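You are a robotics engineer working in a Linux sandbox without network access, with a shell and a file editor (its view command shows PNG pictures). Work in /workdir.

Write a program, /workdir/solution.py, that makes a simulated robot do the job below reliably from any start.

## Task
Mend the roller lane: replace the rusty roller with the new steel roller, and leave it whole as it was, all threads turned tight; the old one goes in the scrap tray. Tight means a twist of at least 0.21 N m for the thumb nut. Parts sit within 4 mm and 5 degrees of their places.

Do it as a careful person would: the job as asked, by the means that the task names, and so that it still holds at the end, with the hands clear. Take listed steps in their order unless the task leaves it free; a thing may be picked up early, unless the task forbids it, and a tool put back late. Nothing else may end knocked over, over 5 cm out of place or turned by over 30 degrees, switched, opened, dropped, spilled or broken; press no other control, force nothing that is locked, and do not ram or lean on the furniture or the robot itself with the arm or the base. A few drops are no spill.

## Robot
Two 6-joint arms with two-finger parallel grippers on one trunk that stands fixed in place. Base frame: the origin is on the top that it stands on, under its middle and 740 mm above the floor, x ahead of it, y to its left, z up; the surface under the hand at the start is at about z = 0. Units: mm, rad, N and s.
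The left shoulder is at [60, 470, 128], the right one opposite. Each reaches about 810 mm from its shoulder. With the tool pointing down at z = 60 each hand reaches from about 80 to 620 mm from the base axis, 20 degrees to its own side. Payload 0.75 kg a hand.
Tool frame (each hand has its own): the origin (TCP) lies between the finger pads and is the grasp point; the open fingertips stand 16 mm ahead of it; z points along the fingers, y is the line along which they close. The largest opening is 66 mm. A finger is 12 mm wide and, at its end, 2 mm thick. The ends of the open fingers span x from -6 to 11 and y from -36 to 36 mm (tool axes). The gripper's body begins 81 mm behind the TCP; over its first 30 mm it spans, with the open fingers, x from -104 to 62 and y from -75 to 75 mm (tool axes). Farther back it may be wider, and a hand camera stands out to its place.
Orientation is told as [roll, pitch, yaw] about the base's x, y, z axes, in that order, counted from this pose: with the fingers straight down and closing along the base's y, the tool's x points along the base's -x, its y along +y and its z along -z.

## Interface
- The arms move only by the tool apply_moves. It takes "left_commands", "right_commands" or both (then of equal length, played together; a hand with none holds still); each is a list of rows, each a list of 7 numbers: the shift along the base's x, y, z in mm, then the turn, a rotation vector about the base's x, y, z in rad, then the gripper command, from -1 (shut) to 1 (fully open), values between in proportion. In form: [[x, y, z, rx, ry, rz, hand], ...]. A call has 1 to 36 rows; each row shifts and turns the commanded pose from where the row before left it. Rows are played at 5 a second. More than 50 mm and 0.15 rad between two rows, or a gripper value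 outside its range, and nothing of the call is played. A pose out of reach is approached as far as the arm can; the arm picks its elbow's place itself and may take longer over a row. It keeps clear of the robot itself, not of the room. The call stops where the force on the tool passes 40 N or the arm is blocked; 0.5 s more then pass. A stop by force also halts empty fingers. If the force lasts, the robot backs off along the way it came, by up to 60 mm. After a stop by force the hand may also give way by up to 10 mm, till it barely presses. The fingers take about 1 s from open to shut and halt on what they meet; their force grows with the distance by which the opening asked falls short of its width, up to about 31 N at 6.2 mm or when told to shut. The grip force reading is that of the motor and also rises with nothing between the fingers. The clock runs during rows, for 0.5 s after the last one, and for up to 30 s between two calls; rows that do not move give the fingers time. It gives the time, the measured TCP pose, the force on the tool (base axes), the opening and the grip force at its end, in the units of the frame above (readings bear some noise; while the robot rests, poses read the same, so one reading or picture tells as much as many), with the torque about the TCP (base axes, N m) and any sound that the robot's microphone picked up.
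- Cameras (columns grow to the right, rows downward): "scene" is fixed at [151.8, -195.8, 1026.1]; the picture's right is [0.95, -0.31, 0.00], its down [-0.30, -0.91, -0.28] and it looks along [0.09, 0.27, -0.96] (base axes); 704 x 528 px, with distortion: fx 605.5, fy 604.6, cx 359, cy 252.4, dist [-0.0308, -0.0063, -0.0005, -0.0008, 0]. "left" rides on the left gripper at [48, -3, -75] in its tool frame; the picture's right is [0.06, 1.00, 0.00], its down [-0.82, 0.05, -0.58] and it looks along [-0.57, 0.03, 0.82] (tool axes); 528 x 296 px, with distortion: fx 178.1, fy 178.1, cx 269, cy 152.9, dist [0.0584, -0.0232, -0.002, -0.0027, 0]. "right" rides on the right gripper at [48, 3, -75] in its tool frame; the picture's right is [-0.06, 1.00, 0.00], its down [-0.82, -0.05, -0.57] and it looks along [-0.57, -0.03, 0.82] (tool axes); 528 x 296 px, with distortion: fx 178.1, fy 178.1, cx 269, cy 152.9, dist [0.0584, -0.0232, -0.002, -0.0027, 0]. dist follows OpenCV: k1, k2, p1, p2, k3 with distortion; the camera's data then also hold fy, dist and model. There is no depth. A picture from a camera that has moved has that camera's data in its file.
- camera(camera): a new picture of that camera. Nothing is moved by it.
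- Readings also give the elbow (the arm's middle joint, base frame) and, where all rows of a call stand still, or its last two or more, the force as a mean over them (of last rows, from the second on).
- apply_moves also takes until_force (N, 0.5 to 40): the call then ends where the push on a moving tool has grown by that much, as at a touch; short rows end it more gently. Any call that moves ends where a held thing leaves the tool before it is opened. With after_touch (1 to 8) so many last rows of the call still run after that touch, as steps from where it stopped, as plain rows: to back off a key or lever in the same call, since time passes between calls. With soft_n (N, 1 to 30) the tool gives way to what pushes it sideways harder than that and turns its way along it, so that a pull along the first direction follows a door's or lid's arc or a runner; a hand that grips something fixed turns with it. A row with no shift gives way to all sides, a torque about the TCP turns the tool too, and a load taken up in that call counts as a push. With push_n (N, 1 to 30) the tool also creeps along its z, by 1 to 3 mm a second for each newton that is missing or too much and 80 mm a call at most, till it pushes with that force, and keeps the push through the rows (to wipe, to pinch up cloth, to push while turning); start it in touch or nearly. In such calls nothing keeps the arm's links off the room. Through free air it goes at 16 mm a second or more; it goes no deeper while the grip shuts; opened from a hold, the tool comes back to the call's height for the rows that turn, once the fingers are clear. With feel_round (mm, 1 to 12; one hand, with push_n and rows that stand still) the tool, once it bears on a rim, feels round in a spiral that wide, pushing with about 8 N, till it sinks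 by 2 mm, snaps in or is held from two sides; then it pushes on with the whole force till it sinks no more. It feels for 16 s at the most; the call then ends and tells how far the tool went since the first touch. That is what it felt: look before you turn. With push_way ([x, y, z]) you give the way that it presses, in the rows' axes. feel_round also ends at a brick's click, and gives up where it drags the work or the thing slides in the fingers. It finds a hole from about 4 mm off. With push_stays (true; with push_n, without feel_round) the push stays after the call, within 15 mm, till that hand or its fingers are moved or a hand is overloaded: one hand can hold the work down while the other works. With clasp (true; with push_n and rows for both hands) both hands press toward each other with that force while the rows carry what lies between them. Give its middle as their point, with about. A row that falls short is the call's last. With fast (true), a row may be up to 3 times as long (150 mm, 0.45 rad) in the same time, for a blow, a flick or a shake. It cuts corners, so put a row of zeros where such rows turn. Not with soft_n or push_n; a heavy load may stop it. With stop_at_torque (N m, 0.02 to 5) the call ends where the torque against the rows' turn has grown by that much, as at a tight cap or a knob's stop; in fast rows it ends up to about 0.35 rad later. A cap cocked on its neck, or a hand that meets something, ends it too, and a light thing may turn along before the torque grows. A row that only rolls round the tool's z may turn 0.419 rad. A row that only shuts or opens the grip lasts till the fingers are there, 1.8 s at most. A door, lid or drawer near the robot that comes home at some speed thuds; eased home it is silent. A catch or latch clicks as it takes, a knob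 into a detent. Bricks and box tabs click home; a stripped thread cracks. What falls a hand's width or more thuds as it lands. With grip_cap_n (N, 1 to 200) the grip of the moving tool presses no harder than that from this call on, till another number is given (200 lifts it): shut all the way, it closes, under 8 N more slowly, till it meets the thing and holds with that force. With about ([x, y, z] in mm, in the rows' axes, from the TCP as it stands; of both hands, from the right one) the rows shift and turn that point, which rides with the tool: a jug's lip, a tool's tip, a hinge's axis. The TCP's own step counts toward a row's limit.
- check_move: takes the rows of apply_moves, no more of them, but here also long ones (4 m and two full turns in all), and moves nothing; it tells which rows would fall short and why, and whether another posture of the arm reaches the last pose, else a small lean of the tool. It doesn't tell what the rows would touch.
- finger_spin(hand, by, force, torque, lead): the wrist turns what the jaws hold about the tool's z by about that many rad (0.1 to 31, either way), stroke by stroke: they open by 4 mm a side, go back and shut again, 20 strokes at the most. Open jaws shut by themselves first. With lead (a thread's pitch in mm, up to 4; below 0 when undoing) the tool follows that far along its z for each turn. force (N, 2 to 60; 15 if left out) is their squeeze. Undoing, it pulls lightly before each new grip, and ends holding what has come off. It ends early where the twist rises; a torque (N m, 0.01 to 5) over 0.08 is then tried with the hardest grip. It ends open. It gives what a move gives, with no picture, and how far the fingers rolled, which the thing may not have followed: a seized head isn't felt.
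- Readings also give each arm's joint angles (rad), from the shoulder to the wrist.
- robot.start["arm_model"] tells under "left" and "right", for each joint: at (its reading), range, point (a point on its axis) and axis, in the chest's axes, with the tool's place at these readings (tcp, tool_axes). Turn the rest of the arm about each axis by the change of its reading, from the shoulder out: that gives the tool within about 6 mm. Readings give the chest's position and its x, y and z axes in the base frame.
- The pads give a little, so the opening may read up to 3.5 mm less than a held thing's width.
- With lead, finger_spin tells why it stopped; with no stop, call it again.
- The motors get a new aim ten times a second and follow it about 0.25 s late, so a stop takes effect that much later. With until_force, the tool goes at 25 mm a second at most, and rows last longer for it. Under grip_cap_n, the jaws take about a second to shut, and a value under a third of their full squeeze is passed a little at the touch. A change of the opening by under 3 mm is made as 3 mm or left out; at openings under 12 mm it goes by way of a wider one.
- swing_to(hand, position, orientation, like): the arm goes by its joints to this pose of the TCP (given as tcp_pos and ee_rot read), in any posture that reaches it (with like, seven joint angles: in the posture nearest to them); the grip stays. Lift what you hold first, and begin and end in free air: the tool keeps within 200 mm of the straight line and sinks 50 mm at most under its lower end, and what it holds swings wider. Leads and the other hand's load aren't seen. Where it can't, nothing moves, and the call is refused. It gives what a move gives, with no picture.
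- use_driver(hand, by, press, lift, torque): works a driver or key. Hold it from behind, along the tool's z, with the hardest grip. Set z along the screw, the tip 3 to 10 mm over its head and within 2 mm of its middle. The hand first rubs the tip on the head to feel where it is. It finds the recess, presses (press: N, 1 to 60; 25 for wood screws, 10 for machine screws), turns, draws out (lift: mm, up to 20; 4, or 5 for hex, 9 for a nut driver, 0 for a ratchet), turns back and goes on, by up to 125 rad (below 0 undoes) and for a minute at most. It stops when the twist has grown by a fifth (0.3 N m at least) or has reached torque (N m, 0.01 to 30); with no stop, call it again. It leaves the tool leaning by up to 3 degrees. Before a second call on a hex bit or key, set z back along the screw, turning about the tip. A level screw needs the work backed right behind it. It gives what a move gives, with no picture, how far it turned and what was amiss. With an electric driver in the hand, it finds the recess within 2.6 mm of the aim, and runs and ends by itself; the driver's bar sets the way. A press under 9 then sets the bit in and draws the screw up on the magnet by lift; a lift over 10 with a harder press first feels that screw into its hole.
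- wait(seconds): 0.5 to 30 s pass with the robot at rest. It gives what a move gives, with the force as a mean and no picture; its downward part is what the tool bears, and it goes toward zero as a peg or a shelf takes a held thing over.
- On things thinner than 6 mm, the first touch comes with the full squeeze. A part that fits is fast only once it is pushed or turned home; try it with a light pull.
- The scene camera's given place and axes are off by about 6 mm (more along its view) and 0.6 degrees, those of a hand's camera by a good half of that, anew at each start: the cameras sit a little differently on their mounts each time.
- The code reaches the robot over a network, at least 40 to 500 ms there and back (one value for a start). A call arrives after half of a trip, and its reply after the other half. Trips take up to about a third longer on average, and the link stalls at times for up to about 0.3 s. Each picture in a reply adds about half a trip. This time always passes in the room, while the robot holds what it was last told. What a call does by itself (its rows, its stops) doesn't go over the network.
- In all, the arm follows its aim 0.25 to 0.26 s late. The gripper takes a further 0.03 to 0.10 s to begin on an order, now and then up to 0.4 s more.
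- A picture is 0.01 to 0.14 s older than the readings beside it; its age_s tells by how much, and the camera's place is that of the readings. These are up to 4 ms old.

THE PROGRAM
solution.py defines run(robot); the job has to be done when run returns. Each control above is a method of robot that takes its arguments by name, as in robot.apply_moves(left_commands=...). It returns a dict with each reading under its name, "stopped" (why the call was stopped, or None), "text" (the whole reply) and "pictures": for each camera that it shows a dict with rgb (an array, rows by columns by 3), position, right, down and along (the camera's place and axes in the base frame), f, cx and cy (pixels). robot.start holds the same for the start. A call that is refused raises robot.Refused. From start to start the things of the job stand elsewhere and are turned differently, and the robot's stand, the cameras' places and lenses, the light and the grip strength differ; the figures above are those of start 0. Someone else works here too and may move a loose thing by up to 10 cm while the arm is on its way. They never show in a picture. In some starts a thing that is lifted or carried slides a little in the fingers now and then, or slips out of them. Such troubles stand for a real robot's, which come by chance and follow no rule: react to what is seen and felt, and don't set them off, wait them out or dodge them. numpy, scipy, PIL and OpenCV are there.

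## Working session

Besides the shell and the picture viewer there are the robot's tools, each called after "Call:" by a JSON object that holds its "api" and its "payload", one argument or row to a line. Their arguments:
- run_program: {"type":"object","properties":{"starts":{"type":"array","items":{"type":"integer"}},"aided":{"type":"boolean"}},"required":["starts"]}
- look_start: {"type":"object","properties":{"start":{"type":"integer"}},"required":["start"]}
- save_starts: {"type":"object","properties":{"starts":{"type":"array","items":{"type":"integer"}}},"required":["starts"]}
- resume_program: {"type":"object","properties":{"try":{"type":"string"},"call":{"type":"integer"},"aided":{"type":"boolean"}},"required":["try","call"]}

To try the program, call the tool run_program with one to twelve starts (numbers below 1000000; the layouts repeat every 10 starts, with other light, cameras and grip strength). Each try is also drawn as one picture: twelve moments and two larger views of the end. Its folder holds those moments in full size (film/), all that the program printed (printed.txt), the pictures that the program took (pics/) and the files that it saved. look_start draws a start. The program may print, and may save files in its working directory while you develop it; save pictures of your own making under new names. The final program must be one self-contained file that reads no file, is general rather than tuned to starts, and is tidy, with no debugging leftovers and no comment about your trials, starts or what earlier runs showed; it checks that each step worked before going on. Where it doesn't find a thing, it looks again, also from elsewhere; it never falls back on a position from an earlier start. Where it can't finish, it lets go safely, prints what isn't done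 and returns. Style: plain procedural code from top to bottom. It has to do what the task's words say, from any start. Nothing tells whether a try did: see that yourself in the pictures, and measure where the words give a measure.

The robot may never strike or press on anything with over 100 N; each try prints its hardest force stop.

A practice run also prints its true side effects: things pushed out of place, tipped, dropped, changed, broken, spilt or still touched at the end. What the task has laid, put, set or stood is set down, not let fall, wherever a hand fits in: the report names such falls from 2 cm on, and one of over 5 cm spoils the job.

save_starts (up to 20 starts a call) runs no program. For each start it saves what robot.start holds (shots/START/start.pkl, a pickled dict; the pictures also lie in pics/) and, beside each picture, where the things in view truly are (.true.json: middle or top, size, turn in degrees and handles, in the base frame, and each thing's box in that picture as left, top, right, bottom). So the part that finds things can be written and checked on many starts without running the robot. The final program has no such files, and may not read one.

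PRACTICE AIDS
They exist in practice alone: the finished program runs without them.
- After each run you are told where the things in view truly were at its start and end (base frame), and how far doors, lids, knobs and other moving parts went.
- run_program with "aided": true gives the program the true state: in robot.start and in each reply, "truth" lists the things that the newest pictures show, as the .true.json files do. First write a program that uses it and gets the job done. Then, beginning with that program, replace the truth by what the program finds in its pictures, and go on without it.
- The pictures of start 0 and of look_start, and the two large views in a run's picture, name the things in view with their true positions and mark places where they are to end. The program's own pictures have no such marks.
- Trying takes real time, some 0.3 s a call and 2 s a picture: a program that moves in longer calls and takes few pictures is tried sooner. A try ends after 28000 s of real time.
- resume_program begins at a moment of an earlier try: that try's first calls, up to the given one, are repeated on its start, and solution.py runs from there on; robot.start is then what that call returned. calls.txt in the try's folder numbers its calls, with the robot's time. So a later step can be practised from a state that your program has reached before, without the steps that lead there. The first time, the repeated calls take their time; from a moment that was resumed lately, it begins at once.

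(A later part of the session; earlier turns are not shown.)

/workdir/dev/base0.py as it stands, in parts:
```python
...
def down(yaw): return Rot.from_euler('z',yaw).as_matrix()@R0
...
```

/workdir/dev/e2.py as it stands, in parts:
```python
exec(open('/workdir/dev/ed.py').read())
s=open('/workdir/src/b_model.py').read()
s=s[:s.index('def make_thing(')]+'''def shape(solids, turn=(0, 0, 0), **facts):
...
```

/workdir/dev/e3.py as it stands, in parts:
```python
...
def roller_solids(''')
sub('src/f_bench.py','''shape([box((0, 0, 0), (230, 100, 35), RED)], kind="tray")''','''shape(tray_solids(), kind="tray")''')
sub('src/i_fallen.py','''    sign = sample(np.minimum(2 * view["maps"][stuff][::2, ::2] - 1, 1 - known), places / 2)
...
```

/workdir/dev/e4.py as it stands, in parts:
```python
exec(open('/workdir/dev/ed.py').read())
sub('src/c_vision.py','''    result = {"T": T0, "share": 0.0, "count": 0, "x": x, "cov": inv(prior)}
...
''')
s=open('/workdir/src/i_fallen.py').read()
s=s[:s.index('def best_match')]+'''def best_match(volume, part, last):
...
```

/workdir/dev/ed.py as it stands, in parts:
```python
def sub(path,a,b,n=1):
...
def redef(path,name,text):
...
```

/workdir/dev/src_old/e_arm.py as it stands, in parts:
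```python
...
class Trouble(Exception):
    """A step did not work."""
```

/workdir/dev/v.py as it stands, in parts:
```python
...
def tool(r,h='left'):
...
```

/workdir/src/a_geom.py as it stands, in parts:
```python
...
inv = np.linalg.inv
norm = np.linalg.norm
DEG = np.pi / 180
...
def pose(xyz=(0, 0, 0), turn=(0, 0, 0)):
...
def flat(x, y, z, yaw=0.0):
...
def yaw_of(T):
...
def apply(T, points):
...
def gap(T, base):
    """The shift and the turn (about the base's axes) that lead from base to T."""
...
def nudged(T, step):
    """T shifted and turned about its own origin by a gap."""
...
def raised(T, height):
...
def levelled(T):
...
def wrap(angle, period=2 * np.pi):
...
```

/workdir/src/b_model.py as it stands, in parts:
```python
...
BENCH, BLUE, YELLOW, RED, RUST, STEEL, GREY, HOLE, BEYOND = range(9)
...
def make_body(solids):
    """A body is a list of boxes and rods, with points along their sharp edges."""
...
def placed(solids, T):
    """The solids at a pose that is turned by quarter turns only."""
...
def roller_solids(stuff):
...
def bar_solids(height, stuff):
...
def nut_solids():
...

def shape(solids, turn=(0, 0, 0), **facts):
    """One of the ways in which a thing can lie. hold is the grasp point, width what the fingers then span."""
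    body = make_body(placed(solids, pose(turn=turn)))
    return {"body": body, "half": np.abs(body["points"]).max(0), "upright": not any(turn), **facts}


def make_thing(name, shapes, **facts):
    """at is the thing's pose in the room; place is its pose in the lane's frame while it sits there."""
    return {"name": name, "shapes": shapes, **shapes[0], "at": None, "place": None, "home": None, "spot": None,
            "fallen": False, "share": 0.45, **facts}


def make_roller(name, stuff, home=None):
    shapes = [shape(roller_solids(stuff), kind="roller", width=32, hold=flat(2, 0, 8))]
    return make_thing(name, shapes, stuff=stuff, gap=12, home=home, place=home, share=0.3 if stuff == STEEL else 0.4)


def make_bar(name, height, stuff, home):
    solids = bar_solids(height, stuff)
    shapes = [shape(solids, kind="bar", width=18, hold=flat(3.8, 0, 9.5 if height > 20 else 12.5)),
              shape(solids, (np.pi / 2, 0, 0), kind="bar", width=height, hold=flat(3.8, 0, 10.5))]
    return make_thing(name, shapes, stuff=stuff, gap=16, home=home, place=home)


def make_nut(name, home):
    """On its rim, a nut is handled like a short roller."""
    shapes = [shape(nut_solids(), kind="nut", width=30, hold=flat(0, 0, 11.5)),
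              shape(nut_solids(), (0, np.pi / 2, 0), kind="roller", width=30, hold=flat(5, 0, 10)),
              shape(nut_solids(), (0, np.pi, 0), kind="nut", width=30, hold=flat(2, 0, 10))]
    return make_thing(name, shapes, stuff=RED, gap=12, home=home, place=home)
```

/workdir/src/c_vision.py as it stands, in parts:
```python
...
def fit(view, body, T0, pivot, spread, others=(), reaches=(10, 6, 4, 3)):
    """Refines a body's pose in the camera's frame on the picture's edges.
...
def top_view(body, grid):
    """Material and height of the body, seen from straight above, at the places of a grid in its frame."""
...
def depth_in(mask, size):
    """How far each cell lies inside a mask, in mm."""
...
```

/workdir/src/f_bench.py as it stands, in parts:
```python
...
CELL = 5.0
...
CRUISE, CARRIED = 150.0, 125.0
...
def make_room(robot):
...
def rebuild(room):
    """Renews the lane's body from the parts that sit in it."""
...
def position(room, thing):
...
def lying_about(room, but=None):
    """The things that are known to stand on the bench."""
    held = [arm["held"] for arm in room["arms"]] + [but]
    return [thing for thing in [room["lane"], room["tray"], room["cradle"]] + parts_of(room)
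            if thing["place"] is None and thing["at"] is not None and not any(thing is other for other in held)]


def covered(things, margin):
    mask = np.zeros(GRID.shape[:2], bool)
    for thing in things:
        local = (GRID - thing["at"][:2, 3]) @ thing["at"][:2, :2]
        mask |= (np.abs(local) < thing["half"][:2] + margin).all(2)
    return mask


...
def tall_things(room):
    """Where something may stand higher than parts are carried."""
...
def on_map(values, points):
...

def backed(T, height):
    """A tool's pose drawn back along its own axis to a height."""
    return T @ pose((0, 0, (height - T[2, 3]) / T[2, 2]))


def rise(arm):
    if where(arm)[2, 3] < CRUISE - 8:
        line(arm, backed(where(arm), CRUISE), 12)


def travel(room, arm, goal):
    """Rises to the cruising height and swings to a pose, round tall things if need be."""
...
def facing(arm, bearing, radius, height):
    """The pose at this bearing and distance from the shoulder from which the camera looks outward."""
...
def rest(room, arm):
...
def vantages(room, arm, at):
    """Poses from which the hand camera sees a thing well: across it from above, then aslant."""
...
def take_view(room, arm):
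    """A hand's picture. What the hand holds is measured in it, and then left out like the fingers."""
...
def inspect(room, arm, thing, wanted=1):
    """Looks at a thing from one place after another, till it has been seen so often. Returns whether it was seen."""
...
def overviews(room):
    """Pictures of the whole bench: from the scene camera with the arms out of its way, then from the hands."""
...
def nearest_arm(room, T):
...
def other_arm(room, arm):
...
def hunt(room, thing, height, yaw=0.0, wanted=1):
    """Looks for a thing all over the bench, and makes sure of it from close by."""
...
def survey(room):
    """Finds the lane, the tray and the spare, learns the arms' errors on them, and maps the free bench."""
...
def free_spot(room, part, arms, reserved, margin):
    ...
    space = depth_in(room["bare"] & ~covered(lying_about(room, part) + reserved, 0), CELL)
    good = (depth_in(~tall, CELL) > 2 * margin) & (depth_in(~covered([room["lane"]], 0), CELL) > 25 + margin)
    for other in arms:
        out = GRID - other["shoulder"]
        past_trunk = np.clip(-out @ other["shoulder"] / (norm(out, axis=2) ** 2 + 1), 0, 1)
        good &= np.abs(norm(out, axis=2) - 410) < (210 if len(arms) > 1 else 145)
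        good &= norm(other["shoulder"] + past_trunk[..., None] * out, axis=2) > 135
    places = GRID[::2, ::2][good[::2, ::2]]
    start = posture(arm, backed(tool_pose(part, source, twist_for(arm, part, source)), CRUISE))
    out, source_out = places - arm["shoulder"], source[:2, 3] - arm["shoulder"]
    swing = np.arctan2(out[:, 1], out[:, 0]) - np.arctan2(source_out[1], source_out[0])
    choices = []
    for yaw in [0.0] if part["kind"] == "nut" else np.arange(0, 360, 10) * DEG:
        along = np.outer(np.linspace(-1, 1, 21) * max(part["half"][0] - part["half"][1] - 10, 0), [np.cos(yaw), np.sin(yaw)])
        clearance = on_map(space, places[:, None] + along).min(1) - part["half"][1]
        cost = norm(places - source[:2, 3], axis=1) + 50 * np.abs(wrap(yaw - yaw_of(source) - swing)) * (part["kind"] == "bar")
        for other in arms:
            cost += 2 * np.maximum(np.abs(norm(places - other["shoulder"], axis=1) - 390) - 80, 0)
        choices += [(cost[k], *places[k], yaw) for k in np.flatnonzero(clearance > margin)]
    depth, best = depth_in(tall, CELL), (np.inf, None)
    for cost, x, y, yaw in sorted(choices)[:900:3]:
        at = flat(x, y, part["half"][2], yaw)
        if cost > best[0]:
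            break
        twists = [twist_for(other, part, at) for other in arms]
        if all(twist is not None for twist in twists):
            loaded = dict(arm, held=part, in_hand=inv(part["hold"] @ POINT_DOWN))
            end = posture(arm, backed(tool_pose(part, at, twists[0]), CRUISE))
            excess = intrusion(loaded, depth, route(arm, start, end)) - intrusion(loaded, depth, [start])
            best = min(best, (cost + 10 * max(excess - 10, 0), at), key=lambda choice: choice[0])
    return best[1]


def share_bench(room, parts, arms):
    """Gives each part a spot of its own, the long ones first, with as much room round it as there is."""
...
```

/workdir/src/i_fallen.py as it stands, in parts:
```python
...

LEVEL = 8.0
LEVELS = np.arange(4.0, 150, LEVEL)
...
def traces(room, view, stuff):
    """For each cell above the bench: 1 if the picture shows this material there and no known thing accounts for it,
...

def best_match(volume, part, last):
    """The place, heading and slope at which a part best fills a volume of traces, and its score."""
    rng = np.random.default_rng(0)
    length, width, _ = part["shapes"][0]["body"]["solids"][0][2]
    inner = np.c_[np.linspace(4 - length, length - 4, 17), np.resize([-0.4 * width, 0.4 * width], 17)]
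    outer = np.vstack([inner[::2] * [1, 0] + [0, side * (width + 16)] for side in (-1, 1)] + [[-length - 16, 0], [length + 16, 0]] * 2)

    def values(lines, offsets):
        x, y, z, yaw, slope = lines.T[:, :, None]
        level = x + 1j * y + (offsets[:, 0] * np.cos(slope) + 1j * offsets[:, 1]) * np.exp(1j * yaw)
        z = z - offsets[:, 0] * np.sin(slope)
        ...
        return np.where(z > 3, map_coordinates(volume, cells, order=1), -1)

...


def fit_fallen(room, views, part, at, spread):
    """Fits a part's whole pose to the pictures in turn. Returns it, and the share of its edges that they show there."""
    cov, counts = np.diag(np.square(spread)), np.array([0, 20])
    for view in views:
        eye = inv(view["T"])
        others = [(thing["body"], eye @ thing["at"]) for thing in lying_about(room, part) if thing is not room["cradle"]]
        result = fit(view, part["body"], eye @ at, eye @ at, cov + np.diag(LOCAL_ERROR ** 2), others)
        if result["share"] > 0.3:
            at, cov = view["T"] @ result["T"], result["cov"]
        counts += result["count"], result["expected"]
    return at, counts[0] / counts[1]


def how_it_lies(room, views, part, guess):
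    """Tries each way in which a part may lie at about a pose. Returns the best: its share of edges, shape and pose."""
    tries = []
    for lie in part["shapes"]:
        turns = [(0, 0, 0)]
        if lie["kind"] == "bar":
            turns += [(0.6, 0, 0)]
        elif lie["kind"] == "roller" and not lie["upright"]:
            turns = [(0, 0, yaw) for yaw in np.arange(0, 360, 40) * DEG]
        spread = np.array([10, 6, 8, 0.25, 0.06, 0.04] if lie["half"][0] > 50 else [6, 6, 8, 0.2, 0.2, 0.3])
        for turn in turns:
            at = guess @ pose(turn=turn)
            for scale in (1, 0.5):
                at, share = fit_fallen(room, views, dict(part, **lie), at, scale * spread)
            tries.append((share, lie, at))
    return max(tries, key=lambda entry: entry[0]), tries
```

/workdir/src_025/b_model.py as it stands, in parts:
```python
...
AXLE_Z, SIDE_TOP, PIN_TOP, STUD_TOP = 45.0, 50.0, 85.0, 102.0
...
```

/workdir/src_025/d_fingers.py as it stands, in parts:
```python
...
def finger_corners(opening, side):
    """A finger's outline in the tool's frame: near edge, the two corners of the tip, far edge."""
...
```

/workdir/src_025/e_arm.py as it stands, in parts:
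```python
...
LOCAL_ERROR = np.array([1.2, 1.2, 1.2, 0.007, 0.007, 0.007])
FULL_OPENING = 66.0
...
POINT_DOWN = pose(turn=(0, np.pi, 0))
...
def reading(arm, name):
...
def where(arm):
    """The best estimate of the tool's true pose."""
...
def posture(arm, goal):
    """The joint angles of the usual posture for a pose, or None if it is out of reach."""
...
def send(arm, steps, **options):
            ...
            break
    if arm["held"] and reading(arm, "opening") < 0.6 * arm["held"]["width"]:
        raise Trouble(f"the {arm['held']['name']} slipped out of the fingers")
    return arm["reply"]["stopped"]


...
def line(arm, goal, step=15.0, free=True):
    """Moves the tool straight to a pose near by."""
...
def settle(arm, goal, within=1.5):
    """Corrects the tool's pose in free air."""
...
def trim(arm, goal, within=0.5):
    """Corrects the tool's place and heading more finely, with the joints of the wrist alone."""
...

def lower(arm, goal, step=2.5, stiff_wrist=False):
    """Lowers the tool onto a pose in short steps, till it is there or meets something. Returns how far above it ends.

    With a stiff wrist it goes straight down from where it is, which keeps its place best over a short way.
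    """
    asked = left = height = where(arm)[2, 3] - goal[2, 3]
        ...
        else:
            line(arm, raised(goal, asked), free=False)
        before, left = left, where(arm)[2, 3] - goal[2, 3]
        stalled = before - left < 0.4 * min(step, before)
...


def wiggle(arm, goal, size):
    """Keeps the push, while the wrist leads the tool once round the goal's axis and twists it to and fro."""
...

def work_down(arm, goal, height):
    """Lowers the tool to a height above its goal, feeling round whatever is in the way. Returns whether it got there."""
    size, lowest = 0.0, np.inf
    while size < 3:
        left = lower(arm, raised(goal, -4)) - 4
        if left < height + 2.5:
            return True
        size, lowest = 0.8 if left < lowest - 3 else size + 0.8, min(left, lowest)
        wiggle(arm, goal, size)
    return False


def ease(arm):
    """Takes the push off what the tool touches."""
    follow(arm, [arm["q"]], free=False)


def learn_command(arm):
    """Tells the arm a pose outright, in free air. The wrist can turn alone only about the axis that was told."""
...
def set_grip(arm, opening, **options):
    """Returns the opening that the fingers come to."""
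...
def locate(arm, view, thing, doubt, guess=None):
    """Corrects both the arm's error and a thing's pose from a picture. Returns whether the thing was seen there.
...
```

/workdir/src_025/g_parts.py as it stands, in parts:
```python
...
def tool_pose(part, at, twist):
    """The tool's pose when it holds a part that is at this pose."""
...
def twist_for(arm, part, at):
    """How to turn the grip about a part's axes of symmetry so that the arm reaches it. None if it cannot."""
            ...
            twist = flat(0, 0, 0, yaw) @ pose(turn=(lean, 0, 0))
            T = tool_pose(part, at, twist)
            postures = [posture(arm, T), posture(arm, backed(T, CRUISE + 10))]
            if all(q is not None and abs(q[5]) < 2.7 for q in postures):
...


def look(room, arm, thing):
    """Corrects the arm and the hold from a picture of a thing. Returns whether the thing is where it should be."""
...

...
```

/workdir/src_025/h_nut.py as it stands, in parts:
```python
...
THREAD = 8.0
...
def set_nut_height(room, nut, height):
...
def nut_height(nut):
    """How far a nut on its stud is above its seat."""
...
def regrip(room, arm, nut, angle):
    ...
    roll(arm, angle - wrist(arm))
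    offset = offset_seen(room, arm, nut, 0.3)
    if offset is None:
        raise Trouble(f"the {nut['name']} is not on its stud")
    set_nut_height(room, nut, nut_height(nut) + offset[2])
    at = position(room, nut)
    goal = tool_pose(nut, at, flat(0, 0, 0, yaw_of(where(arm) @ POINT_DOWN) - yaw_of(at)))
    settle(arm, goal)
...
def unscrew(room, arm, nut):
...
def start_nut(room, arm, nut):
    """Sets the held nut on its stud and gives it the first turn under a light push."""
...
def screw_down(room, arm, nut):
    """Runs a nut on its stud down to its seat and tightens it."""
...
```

```bash
cd /workdir && cat > dev/e5.py <<'E'
exec(open('/workdir/dev/ed.py').read())
# ---- model
s=open('/workdir/src/b_model.py').read()
s=s[:s.index('def shape(')]+'''def shape(solids, turn=(0, 0, 0), **facts):
    """One of the ways in which a thing can lie. hold is the grasp point, and width what the fingers span there.

    A toppled part is gripped with the tool leaning by lean, and turned by tip to bring it onto its next face.
    """
    body = make_body(placed(solids, pose(turn=turn)))
    return {"body": body, "half": np.abs(body["points"]).max(0), **facts}


def make_thing(name, shapes, **facts):
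    """at is the thing's pose in the room, and place its pose in the lane's frame while it sits there.

    lie tells which of its shapes it has now. It has fallen if no hand has laid it there; if lost, it was last seen there.
    """
    shapes = [dict(each, lie=lie) for lie, each in enumerate(shapes)]
    return {"name": name, "shapes": shapes, **shapes[0], "at": None, "place": None, "home": None, "spot": None,
            "lost": False, "fallen": False, "share": 0.45, **facts}


def make_roller(name, stuff, home=None):
    shapes = [shape(roller_solids(stuff), kind="roller", width=32, hold=flat(2, 0, 8))]
    return make_thing(name, shapes, stuff=stuff, gap=12, home=home, place=home, share=0.3 if stuff == STEEL else 0.4)


def make_bar(name, height, stuff, home):
    solids = bar_solids(height, stuff)
    shapes = [shape(solids, kind="bar", width=18, hold=flat(3.8, 0, 9.5 if height > 20 else 12.5)),
              shape(solids, (np.pi / 2, 0, 0), kind="bar", width=height, hold=flat(3.8, 0, 11.5),
                    lean=0.0, tip=np.arctan2(height, 18) + 7 * DEG)]
    return make_thing(name, shapes, stuff=stuff, gap=16, home=home, place=home)


def make_nut(name, home):
    """On its rim, a nut is handled like a short bar."""
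    turning = {"width": 30, "lean": 37 * DEG, "tip": 90 * DEG}
    shapes = [shape(nut_solids(), kind="nut", width=30, hold=flat(0, 0, 11.5)),
              shape(nut_solids(), (0, np.pi / 2, 0), kind="bar", hold=flat(3.8, 0, 9), **turning),
              shape(nut_solids(), (0, np.pi, 0), kind="nut", hold=flat(3.8, 0, 10.5), **turning)]
    return make_thing(name, shapes, stuff=RED, gap=12, home=home, place=home)
'''
open('/workdir/src/b_model.py','w').write(s)

# ---- arm
sub('src/e_arm.py','''    if arm["held"] and reading(arm, "opening") < 0.6 * arm["held"]["width"]:
        raise Trouble(f"the {arm['held']['name']} slipped out of the fingers")
    return arm["reply"]["stopped"]
''','''    part, stopped = arm["held"], arm["reply"]["stopped"]
    if part and (reading(arm, "opening") < 0.6 * part["width"] or "left the tool" in str(stopped)):
        part["at"], part["lost"], arm["held"] = where(arm) @ arm["in_hand"], True, None
        raise Trouble(f"the {part['name']} slipped out of the fingers")
    return stopped
''')
sub('src/e_arm.py','''def lower(arm, goal, step=2.5, stiff_wrist=False):
    """Lowers the tool onto a pose in short steps, till it is there or meets something. Returns how far above it ends.

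    With a stiff wrist it goes straight down from where it is, which keeps its place best over a short way.
    """''','''def backed(T, height):
    """A tool's pose drawn back along its own axis to a height."""
    return T @ pose((0, 0, (height - T[2, 3]) / T[2, 2]))


def lower(arm, goal, step=2.5, stiff_wrist=False, aslant=False):
    """Lowers the tool onto a pose in short steps, till it is there or meets something. Returns how far above it ends.

    With a stiff wrist it goes straight down from where it is, which keeps its place best over a short way.
    Aslant, it goes along its own axis.
    """''')
sub('src/e_arm.py','''            line(arm, raised(goal, asked), free=False)
        before, left''','''            line(arm, backed(goal, goal[2, 3] + asked) if aslant else raised(goal, asked), free=False)
        before, left''')
redef('src/f_bench.py','backed','')
redef('src/e_arm.py','work_down','''
def work_down(arm, goal, height):
    """Lowers the tool to a height above its goal, feeling round whatever is in the way. Returns whether it got there.

    Once the part has gone some way in, what guides it tells its place better than the pictures did.
    """
    size, lowest, top = 0.0, np.inf, where(arm)[2, 3]
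    while size < 3:
        left = lower(arm, raised(goal, -4)) - 4
        if left < height + 2.5:
            return True
        size, lowest = 0.8 if left < lowest - 3 else size + 0.8, min(left, lowest)
        if size < 1 and where(arm)[2, 3] < top - 6:
            goal = nudged(goal, gap(where(arm), goal) * [1, 1, 0, 0, 0, 0])
        wiggle(arm, goal, size)
    return False
''')

# ---- bench
sub('src/f_bench.py','''            if thing["place"] is None and thing["at"] is not None and not any(thing is other for other in held)]''',
'''            if thing["place"] is None and thing["at"] is not None and not thing["lost"] and not any(thing is other for other in held)]''')
sub('src/f_bench.py','''def covered(things, margin):''','''def lose(room, part, why):
    """Notes that a part is not where it was thought to be, and gives up the step."""
    part["at"], part["place"], part["lost"] = position(room, part), None, True
    rebuild(room)
    raise Trouble(f"the {part['name']} {why}")


def covered(things, margin):''')
sub('src/f_bench.py','''    start = posture(arm, backed(tool_pose(part, source, twist_for(arm, part, source)), CRUISE))
''','''    start = arm["q"] if arm["held"] is part else posture(arm, backed(tool_pose(arm, part, source), CRUISE))
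''')
sub('src/f_bench.py','''        twists = [twist_for(other, part, at) for other in arms]
        if all(twist is not None for twist in twists):
            loaded = dict(arm, held=part, in_hand=inv(part["hold"] @ POINT_DOWN))
            end = posture(arm, backed(tool_pose(part, at, twists[0]), CRUISE))
''','''        if all(twist_for(other, part, at) is not None for other in arms):
            loaded = dict(arm, held=part, in_hand=inv(grasp(arm, part)))
            end = posture(arm, backed(tool_pose(arm, part, at), CRUISE))
''')

# ---- parts
redef('src/g_parts.py','tool_pose','''
def grasp(arm, part):
    """The tool's pose in the frame of a part that it holds, or is to hold."""
    return inv(arm["in_hand"]) if arm["held"] is part else part["hold"] @ POINT_DOWN
''')
sub('src/g_parts.py','''            T = tool_pose(part, at, twist)
''','''            T = at @ twist @ grasp(arm, part)
''')
sub('src/g_parts.py','''def look(room, arm, thing):''','''def tool_pose(arm, part, at):
    """The tool's pose when it holds a part that is at this pose."""
    twist = twist_for(arm, part, at)
    if twist is None:
        raise Trouble(f"the {part['name']}'s place is out of the {arm['hand']} arm's reach")
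    return at @ twist @ grasp(arm, part)


def look(room, arm, thing):''')
E
cat src/g_parts.py | sed -n 1,5p
```

```text
# ---------------------------------------------------------------- handling parts

def tool_pose(part, at, twist):
```

```bash
cd /workdir && python3 - <<'E'
s=open('dev/e5.py').read()
s=s[:s.index('# ---- parts')]
s=s.replace('''posture(arm, backed(tool_pose(arm, part, source), CRUISE))''','''posture(arm, backed(tool_pose(arm, part, source, reach(arm, part, source)), CRUISE))''')
s=s.replace('''        if all(twist_for(other, part, at) is not None for other in arms):
            loaded = dict(arm, held=part, in_hand=inv(grasp(arm, part)))
            end = posture(arm, backed(tool_pose(arm, part, at), CRUISE))
''','''        twists = [twist_for(other, part, at) for other in arms]
        if all(twist is not None for twist in twists):
            loaded = dict(arm, held=part, in_hand=inv(part["hold"] @ POINT_DOWN))
            end = posture(arm, backed(tool_pose(arm, part, at, twists[0]), CRUISE))
''')
open('dev/e5.py','w').write(s)
E
python3 dev/e5.py && cat > src/g_parts.py <<'E'


# ---------------------------------------------------------------- handling parts

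def tool_pose(arm, part, at, twist):
    """The tool's pose when it holds a part that is at this pose, with the hold it has or is to take."""
    return at @ twist @ (inv(arm["in_hand"]) if arm["held"] is part else part["hold"] @ POINT_DOWN)


def twist_for(arm, part, at):
    """How to turn the grip about a part's axes of symmetry so that the arm reaches it. None if it cannot."""
    out = at[:2, 3] - arm["shoulder"]
    outward = wrap(np.arctan2(out[1], out[0]) - yaw_of(at))
    yaws = {"nut": [outward], "bar": [0.0, np.pi], "roller": sorted([0.0, np.pi], key=lambda yaw: abs(wrap(yaw - outward)))}
    for lean in np.array([0, 6, -6, 12, -12] if part["kind"] == "roller" else [0]) * DEG:
        for yaw in yaws[part["kind"]]:
            twist = flat(0, 0, 0, yaw) @ pose(turn=(lean, 0, 0))
            T = tool_pose(arm, part, at, twist)
            postures = [posture(arm, T), posture(arm, backed(T, CRUISE + 10))]
            if all(q is not None and abs(q[5]) < 2.7 for q in postures):
                return twist
    return None


def reach(arm, part, at):
    twist = twist_for(arm, part, at)
    if twist is None:
        raise Trouble(f"the {part['name']}'s place is out of the {arm['hand']} arm's reach")
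    return twist


def look(room, arm, thing):
    """Corrects the arm and the hold from a picture of a thing. Returns whether the thing is where it should be."""
    view = take_view(room, arm)
    if thing["place"] is not None or thing["kind"] == "lane":
        return locate(arm, view, room["lane"], (0.5, 0, 0.002))
    return locate(arm, view, thing, (3, 0, 0.02))


def find_again(room, arm, thing):
    """Finds a thing that may not be where it was. One that has left a raised place may lie anyhow."""
    thing = room["lane"] if thing["place"] is not None else thing
    before = thing["at"]
    seen = inspect(room, arm, thing)
    if thing["home"] is None and not seen:
        hunt(room, thing, before[2, 3], yaw_of(before))
    elif not seen or (before[2, 3] > thing["half"][2] + 8 and norm(gap(thing["at"], before)[:2]) > 35):
        lose(room, thing, "is not where it was")


def approach(room, arm, part):
    """Brings the open fingers round a part, looking at it on the way."""
    if part["kind"] == "nut":
        rise(arm)
        learn_command(arm)
    for _ in range(4):
        twist = reach(arm, part, position(room, part))

        def above(height):
            return tool_pose(arm, part, position(room, part), twist) @ pose((0, 0, -height))

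        travel(room, arm, backed(above(0), CRUISE))
        set_grip(arm, part["width"] + part["gap"])
        seen = look(room, arm, part)
        for height in (35, 0):
            if seen:
                line(arm, above(height), 12)
                seen = look(room, arm, part)
                settle(arm, above(height))
        if seen:
            return
        find_again(room, arm, part)
    lose(room, part, "cannot be seen from close by")


def grip(room, arm, part):
    """Shuts the fingers on a part, checks its width, and notes how it sits in them."""
    if not -5 < set_grip(arm, 0) - part["width"] < 2.5:
        set_grip(arm, part["width"] + part["gap"])
        lose(room, part, "is not between the fingers")
    arm["in_hand"] = inv(where(arm)) @ position(room, part)
    arm["in_hand"][1, 3] = 0
    if part["kind"] != "bar":
        arm["in_hand"][:3, :3] = inv(part["hold"] @ POINT_DOWN)[:3, :3]


def lift(room, arm, part, height=CRUISE):
    """Draws a gripped part up and out of wherever it sits."""
    part["at"], part["place"], arm["held"] = position(room, part), None, part
    if part is room["spare"] and norm(gap(part["at"], room["cradle"]["at"])[:3]) < 15:
        room["cradle"]["at"] = part["at"]
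    rebuild(room)
    line(arm, where(arm) @ pose((0, 0, -12)), 4)
    line(arm, backed(where(arm), height), 7)
    take_view(room, arm)


def pick_up(room, arm, part):
    approach(room, arm, part)
    grip(room, arm, part)
    lift(room, arm, part)


def let_go(arm, gap_wanted=None):
    """Opens the fingers round the part, which stays where it is."""
    part = arm["held"]
    ease(arm)
    part["at"], arm["held"] = levelled(where(arm) @ arm["in_hand"]), None
    set_grip(arm, part["width"] + (gap_wanted or part["gap"]))


def set_down(room, arm, at):
    """Sets the part down, by touch, on a level surface."""
    part = arm["held"]
    twist = reach(arm, part, at)
    travel(room, arm, backed(tool_pose(arm, part, at, twist), CRUISE))
    take_view(room, arm)
    goal = tool_pose(arm, part, at, twist)
    line(arm, raised(goal, 30), 12)
    if lower(arm, raised(goal, -12), 3.0) > 12 + 9:
        room["bare"] &= ~covered([dict(part, at=at)], 10)
        raise Trouble(f"something is in the way of the {part['name']}")
    let_go(arm)
    part["at"][2, 3], part["hold"] = at[2, 3], part["shapes"][part["lie"]]["hold"]
    line(arm, where(arm) @ pose((0, 0, -35)), 7)
    if not look(room, arm, part):
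        find_again(room, arm, part)


def put_on_bench(room, arm, arms):
    """Sets the held part down on its spot, or on a new one for these arms if something has come too near that.

    Where the bench has no room between the arms, the old roller changes hands on the new one's empty cradle.
    """
    part = arm["held"]
    if part["spot"] is None or (covered([dict(part, at=part["spot"])], 15) & covered(lying_about(room), 0)).any():
        share_bench(room, [part], arms)
    spot, part["spot"] = part["spot"], None
    if spot is None and part is room["rusty"] and room["spare"]["place"] is not None:
        spot = room["cradle"]["at"]
    if spot is None:
        raise Trouble(f"there is no free place for the {part['name']}")
    set_down(room, arm, spot)


def seat(room, arm, depth):
    """Lowers the part into its home in the lane, till it is this far above it."""
    part, lane = arm["held"], room["lane"]
    entry = (SIDE_TOP if part["kind"] == "roller" else STUD_TOP) - (part["home"][2, 3] - part["half"][2])
    for _ in range(4):
        twist = reach(arm, part, lane["at"] @ part["home"])

        def above(height):
            return raised(tool_pose(arm, part, lane["at"] @ part["home"], twist), height)

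        if norm(gap(above(0), where(arm))[:2]) > 12:
            travel(room, arm, backed(above(0), max(CRUISE, above(entry + 20)[2, 3])))
            if not look(room, arm, lane):
                find_again(room, arm, lane)
                continue
        line(arm, above(entry + 7), 8)
        look(room, arm, lane)
        settle(arm, above(entry + 3.5))
        trim(arm, above(0))
        lower(arm, above(entry - 4.5), 2.0, stiff_wrist=True)
        if work_down(arm, above(0), depth):
            return
        line(arm, above(entry + 10), 5, free=False)
    raise Trouble(f"the {part['name']} does not go into its place")


def offset_seen(room, arm, part, play):
    """How far a part in the lane is from its place, in the lane's axes."""
    view, lane = take_view(room, arm), room["lane"]
    place, part["place"] = part["place"], None
    rebuild(room)
    rest_of_lane, part["place"] = lane["body"], place
    rebuild(room)
    if locate(arm, view, lane, (0.5, 0, 0.002)):
        T = inv(view["T"]) @ lane["at"]
        result = fit(view, part["body"], T @ place, T @ pose(place[:3, 3]), [play, play, 4, 0.01, 0.01, 0.01], [(rest_of_lane, T)])
        if result["share"] > part["share"]:
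            return result["x"][:3]
    lose(room, part, "does not show in its place")


def put_in_lane(room, arm):
    part = arm["held"]
    seat(room, arm, 0.0)
    let_go(arm)
    part["place"] = part["home"]
    rebuild(room)
    line(arm, where(arm) @ pose((0, 0, -40)), 7)
    if norm(offset_seen(room, arm, part, 2.0)) > 4:
        lose(room, part, "does not sit in its place")
E
cat > dev/e6.py <<'E'
exec(open('/workdir/dev/ed.py').read())
sub('src/h_nut.py','''    offset = offset_seen(room, arm, nut, 0.3)
    if offset is None:
        raise Trouble(f"the {nut['name']} is not on its stud")
    set_nut_height(room, nut, nut_height(nut) + offset[2])
''','''    set_nut_height(room, nut, nut_height(nut) + offset_seen(room, arm, nut, 0.3)[2])
''')
sub('src/h_nut.py','goal = tool_pose(nut, at,','goal = tool_pose(arm, nut, at,')
s=open('/workdir/src/i_fallen.py').read()
s=s[:s.index('def fit_fallen')]+'''def fit_fallen(room, views, part, at, spread):
    """Fits a part's whole pose to the pictures in turn. Returns it, and the share of its edges that they show there."""
    cov, counts = np.diag(np.square(spread)), np.array([0, 20])
    for view in views:
        eye = inv(view["T"])
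        others = [(thing["body"], eye @ thing["at"]) for thing in lying_about(room, part) if thing is not room["cradle"]]
        result = fit(view, part["body"], eye @ at, eye @ at, cov + np.diag(LOCAL_ERROR ** 2), others)
        if result["share"] > 0.3:
            at, cov = view["T"] @ result["T"], result["cov"]
        counts += result["count"], result["expected"]
    return at, counts[0] / counts[1]


def recognise(room, views, part, guesses, scales):
    """Gives a part that of the guessed shapes and poses which fits the pictures best. Returns whether it fits well."""
    spread = np.array([10, 6, 8, 0.25, 0.06, 0.04] if part["half"][0] > 50 else [6, 6, 8, 0.2, 0.2, 0.3])
    fits = []
    for each, at in guesses:
        for scale in scales:
            at, share = fit_fallen(room, views, dict(part, **each), at, scale * spread)
        sunk = max(each["half"][2] - at[2, 3] - 2, 0)
        fits.append((share - 0.2 * (1 - at[2, 2]) - 0.015 * sunk, each, at))
    score, each, at = max(fits, key=lambda entry: entry[0])
    if score > 0.8 * part["share"]:
        part.update(each, at=at)
    return score > 0.8 * part["share"]


def ways_to_lie(part, at):
    """Each of a part's shapes, at the turns about a pose that the traces leave open."""
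    for each in part["shapes"]:
        if each["kind"] != "bar":
            yield each, at
        elif each["half"][0] > 50:
            yield from ((each, at @ pose(turn=(roll_angle, 0, 0))) for roll_angle in (0, 0.6))
        else:
            yield from ((each, at @ flat(0, 0, 0, yaw)) for yaw in np.arange(0, 360, 40) * DEG)


def views_round(room, at):
    """Pictures of a place from several sides."""
    arm, views = nearest_arm(room, at), []
    rest(room, other_arm(room, arm))
    rise(arm, ALOFT)
    set_grip(arm, FULL_OPENING)
    for vantage in vantages(room, arm, at):
        travel(room, arm, vantage)
        views.append(take_view(room, arm))
        locate(arm, views[-1], room["lane"], (0.5, 0, 0.002))
    return views


def find_fallen(room, part):
    """Looks for a lost part round where it was last, then all over the bench, and makes sure of it from close by."""
    last, lane = part["at"], room["lane"]
    for arm in room["arms"]:
        rise(arm, ALOFT)
    find_again(room, room["worker"], lane)
    votes = [traces(room, view, part["stuff"]) for view in views_round(room, last)]
    for overview in overviews(room):
        votes.append(traces(room, overview, part["stuff"]))
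        guess, score = best_match(votes, part, last)
        if score > 0.25:
            views = views_round(room, guess)
            votes += [traces(room, view, part["stuff"]) for view in views]
            guess, score = best_match(votes, part, last)
            if score > 0.3 and recognise(room, views, part, ways_to_lie(part, guess), (1, 0.5)):
                break
    else:
        raise Trouble(f"the {part['name']} cannot be found")
    part.update(lost=False, fallen=True, spot=None)
    off = inv(lane["at"] @ part["home"]) @ part["at"]
    height = np.clip(off[2, 3], 0, THREAD * (part["kind"] == "nut"))
    if part["lie"] == 0 and norm(off[:3, 3] - [0, 0, height]) + part["half"][0] * norm(off[1:3, 0]) * (part["kind"] != "nut") < 6:
        part.update(place=raised(part["home"], height), fallen=False)
        rebuild(room)


# ---------------------------------------------------------------- picking up a part that has fallen

def crowding(room, part, tool):
    """How deep the open fingers would be in other things at this pose of the tool."""
    corners = np.vstack([finger_corners(part["width"] + part["gap"], side) for side in (-1, 1)])
    points = apply(tool, np.vstack([corners + [0, play, 2] for play in (-2, 2)]))
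    depth = 0.0
    for thing in lying_about(room, part):
        local = apply(inv(thing["at"]), points)
        depth += np.maximum(top_view(thing["body"], local[:, :2])[1] - local[:, 2], 0).sum()
    return depth


def choose_hold(room, part):
    """Takes the hold along a part, or round it, that leaves the fingers most room. Returns the arm that reaches it."""
    if part["kind"] == "nut":
        shifts = [flat(0, 0, 0, yaw) for yaw in np.arange(-90, 90, 30) * DEG]
    else:
        shifts = [flat(x, 0, 0) for x in np.linspace(-0.3, 0.3, 9) * part["half"][0] * (part["half"][0] > 50)]
    choices = []
    for arm in room["arms"]:
        for shift in shifts:
            trial = dict(part, hold=shift @ part["shapes"][part["lie"]]["hold"])
            twist = twist_for(arm, trial, part["at"])
            if twist is not None:
                cost = crowding(room, part, tool_pose(arm, trial, part["at"], twist)) + 0.3 * abs(shift[0, 3])
                choices.append((cost + 50 * (arm is not room["worker"]) + RANDOM.uniform(0, 4), arm, trial["hold"], shift))
    if not choices:
        raise Trouble(f"the {part['name']} lies out of reach")
    return min(choices, key=lambda choice: choice[0])[1::2]


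def pick_up_fallen(room, arm, part, shift):
    """Picks up a part that may lie aslant, feeling the way down. shift moves the usual hold."""
    rest(room, other_arm(room, arm))
    rise(arm, ALOFT)
    part["hold"] = shift @ part["shapes"][part["lie"]]["hold"]
    twist, views = reach(arm, part, part["at"]), []

    def above(height):
        return tool_pose(arm, part, part["at"], twist) @ pose((0, 0, -height))

    travel(room, arm, backed(above(0), max(CRUISE, above(80)[2, 3])))
    for height in (70, 35):
        set_grip(arm, part["width"] + part["gap"])
        line(arm, above(height), 12)
        views.append(take_view(room, arm))
        alike = [(each, part["at"]) for each in part["shapes"] if each["kind"] == part["kind"]]
        if not recognise(room, views, part, alike, (0.4,)):
            lose(room, part, "cannot be seen from close by")
        part["hold"] = shift @ part["hold"]
    set_grip(arm, part["width"] + part["gap"])
    settle(arm, above(30))
    if lower(arm, above(0), aslant=True) > 5:
        lose(room, part, "leaves the fingers no room")
    grip(room, arm, part)
    lift(room, arm, part, max(CRUISE, where(arm)[2, 3] + 90))


def open_bench(room, arm, part):
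    """The pose, facing away from the shoulder, at which a part and a leaning hand have most room."""
    space = depth_in(room["bare"] & ~covered(lying_about(room), 0) & ~tall_things(room), CELL)
    length = part["half"][0] if part["half"][0] > 50 else 0
    needed = [(x, y, 0) for x in np.linspace(-110, 80 * (not length), 8) for y in (-45, 0, 45)] + [(0, y, 0) for y in np.linspace(-1, 1, 9) * length]
    spots = [facing(arm, bearing, radius, part["half"][2]) @ POINT_DOWN for bearing in np.arange(-80, 100, 3) * DEG for radius in (370, 400, 430)]
    return max(spots, key=lambda at: on_map(space, apply(at, needed)).min())


def turn_over(room, arm):
    """Sets the held part down on open bench, and tips it onto its next face, toward the arm."""
    part = arm["held"]
    lie, spot = part["lie"], open_bench(room, arm, part)
    set_down(room, arm, spot @ flat(0, 0, 0, np.pi / 2 * (part["half"][0] > 50)))
    pick_up_fallen(room, arm, part, pose(turn=(0, part["lean"], 0)))
    if part["lie"] != lie:
        return
    at = where(arm) @ arm["in_hand"]
    at = nudged(at, np.r_[spot[:3, 3] - at[:3, 3], -part["tip"] * spot[:3, 1]])
    goal = raised(at, -apply(at, part["body"]["points"])[:, 2].min()) @ inv(arm["in_hand"])
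    line(arm, raised(goal, 70), 12)
    line(arm, raised(goal, 20), 8)
    lower(arm, raised(goal, -8), 2.0)
    let_go(arm, 5)
    part["lost"] = True
    line(arm, where(arm) @ pose((0, 0, -45)), 3)
    line(arm, raised(where(arm), 60), 12)
    line(arm, raised(spot, CRUISE) @ POINT_DOWN)


def put_right(room, part):
    """Finds a part that is lost, and lays one that has fallen upright on the bench."""
    for _ in range(8):
        if part["lost"]:
            find_fallen(room, part)
        if not part["fallen"]:
            return
        arm = next((arm for arm in room["arms"] if arm["held"]), None)
        if arm is None:
            arm, shift = choose_hold(room, part)
            pick_up_fallen(room, arm, part, shift)
            line(arm, tool_pose(arm, part, levelled(where(arm) @ arm["in_hand"]), np.eye(4)))
        if part["lie"] > 0:
            turn_over(room, arm)
        else:
            put_on_bench(room, arm, [arm])
            part["fallen"] = False
    raise Trouble(f"the {part['name']} cannot be laid upright")
'''
s=s.replace('''def best_match(volume, part, last):
    """The place, heading and slope at which a part best fills a volume of traces, and its score."""
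    rng = np.random.default_rng(0)
''','''def best_match(votes, part, last):
    """The pose at which a part best fills the cells that the pictures' traces agree on, and its score."""
    volume = sum(votes) / (sum(np.abs(vote) for vote in votes) + 1)
''').replace('rng.','RANDOM.').replace('''LEVEL = 8.0''','''RANDOM = np.random.default_rng(0)
ALOFT = 210.0
LEVEL = 8.0''')
open('/workdir/src/i_fallen.py','w').write(s)
redef('src/f_bench.py','rise','''
def rise(arm, height=CRUISE):
    if where(arm)[2, 3] < height - 8:
        line(arm, backed(where(arm), height), 12)
''')
E
python3 dev/e6.py && cat > src/y_run.py <<'E'


# ---------------------------------------------------------------- the job

def take(room, arm, part):
    """Gets a part into this arm's fingers. What it cannot reach, the other arm brings to the bench between them."""
    other = other_arm(room, arm)
    if arm["held"] is part:
        return
    if other["held"] is not part and twist_for(arm, part, position(room, part)) is None or (
            part["place"] is not None and arm is not room["worker"]):
        rest(room, arm)
        pick_up(room, other, part)
    if other["held"] is part:
        put_on_bench(room, other, [other, arm])
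    rest(room, other)
    if part["kind"] == "nut" and part["place"] is not None:
        unscrew(room, arm, part)
        return
    if part["kind"] == "roller" and part["place"] is None:
        find_again(room, arm, part)
    pick_up(room, arm, part)


def lay_aside(room, part):
    arm = room["worker"]
    if part["place"] is not None:
        take(room, arm, part)
    if arm["held"]:
        put_on_bench(room, arm, [arm])


def scrap(room, roller):
    tray = room["tray"]
    arm = nearest_arm(room, tray["at"])
    take(room, arm, roller)
    find_again(room, arm, tray)
    set_down(room, arm, tray["at"] @ flat(0, 0, 2.5))
    find_again(room, arm, tray)
    if (np.abs(apply(inv(tray["at"]), roller["at"][:3, 3])[:2]) > 35).any():
        lose(room, roller, "is not in the tray")


def refit(room, part):
    take(room, room["worker"], part)
    put_in_lane(room, room["worker"])


def screw_on(room, nut):
    arm = room["worker"]
    if nut["place"] is None:
        take(room, arm, nut)
        start_nut(room, arm, nut)
    else:
        approach(room, arm, nut)
    screw_down(room, arm, nut)
    free_hand(arm)


def free_hand(arm):
    """Opens a hand that carries nothing a little, and raises it."""
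    if not arm["held"] and reading(arm, "opening") < 34:
        set_grip(arm, float(reading(arm, "opening")) + 12)
    rise(arm)


def persist(room, step, part):
    """Does a step of the job, and after trouble takes it up again from how things then stand."""
    for attempt in range(7):
        try:
            for arm in room["arms"] * (attempt > 0):
                free_hand(arm)
            put_right(room, part)
            return step(room, part)
        except (Trouble, room["robot"].Refused) as trouble:
            print(f"Trouble: {trouble}.")
    raise Trouble("it did not work in seven attempts")


def plan(room):
    """Gives the parts their spots on the bench, and lists the steps of the job."""
    worker, stacks, rusty, spare = room["worker"], room["stacks"], room["rusty"], room["spare"]
    share_bench(room, [rusty], [worker, other_arm(room, worker)])
    aside = stacks[0] + stacks[1] + [rusty] * (rusty["spot"] is None)
    share_bench(room, aside, [worker])
    steps = [(lay_aside, part) for part in aside]
    steps += [(refit, spare), (scrap, rusty)] if aside[-1] is rusty else [(scrap, rusty), (refit, spare)]
    return steps + [(refit, bar) for stack in stacks for bar in stack[:0:-1]] + [(screw_on, stack[0]) for stack in stacks]


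def stand_clear(room, arm):
    """Sets down what a hand still carries, on free bench or else straight below it, and takes the hand away."""
    def set_below():
        if lower(arm, raised(where(arm), arm["held"]["half"][2] - where(arm)[2, 3]), 3.0) < np.inf:
            let_go(arm)

    for action in (lambda: arm["held"] and put_on_bench(room, arm, [arm]), lambda: arm["held"] and set_below(),
                   lambda: free_hand(arm), lambda: rest(room, arm)):
        try:
            action()
        except (Trouble, room["robot"].Refused) as trouble:
            print(f"Trouble: {trouble}.")


def run(robot):
    room, steps = make_room(robot), None
    try:
        survey(room)
        steps = plan(room)
        while steps:
            persist(room, *steps[0])
            steps.pop(0)
    except (Trouble, robot.Refused) as trouble:
        print(f"Giving up: {trouble}.")
    for arm in room["arms"]:
        stand_clear(room, arm)
    if steps is None:
        print("Nothing is done: the lane is as it was.")
    elif steps:
        print("Not done: " + ", ".join(f"{step.__name__.replace('_', ' ')} the {part['name']}" for step, part in steps) + ".")
    else:
        print("The lane is mended, and the rusty roller is in the scrap tray.")
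E
cat src/[a-y]*.py > /tmp/s.py && python3 -m pyflakes /tmp/s.py 2>&1 | head; python3 -m py_compile /tmp/s.py; grep -n "held_at\|let_go(room" src/*
```

```text
python3.13: No module named pyflakes
```

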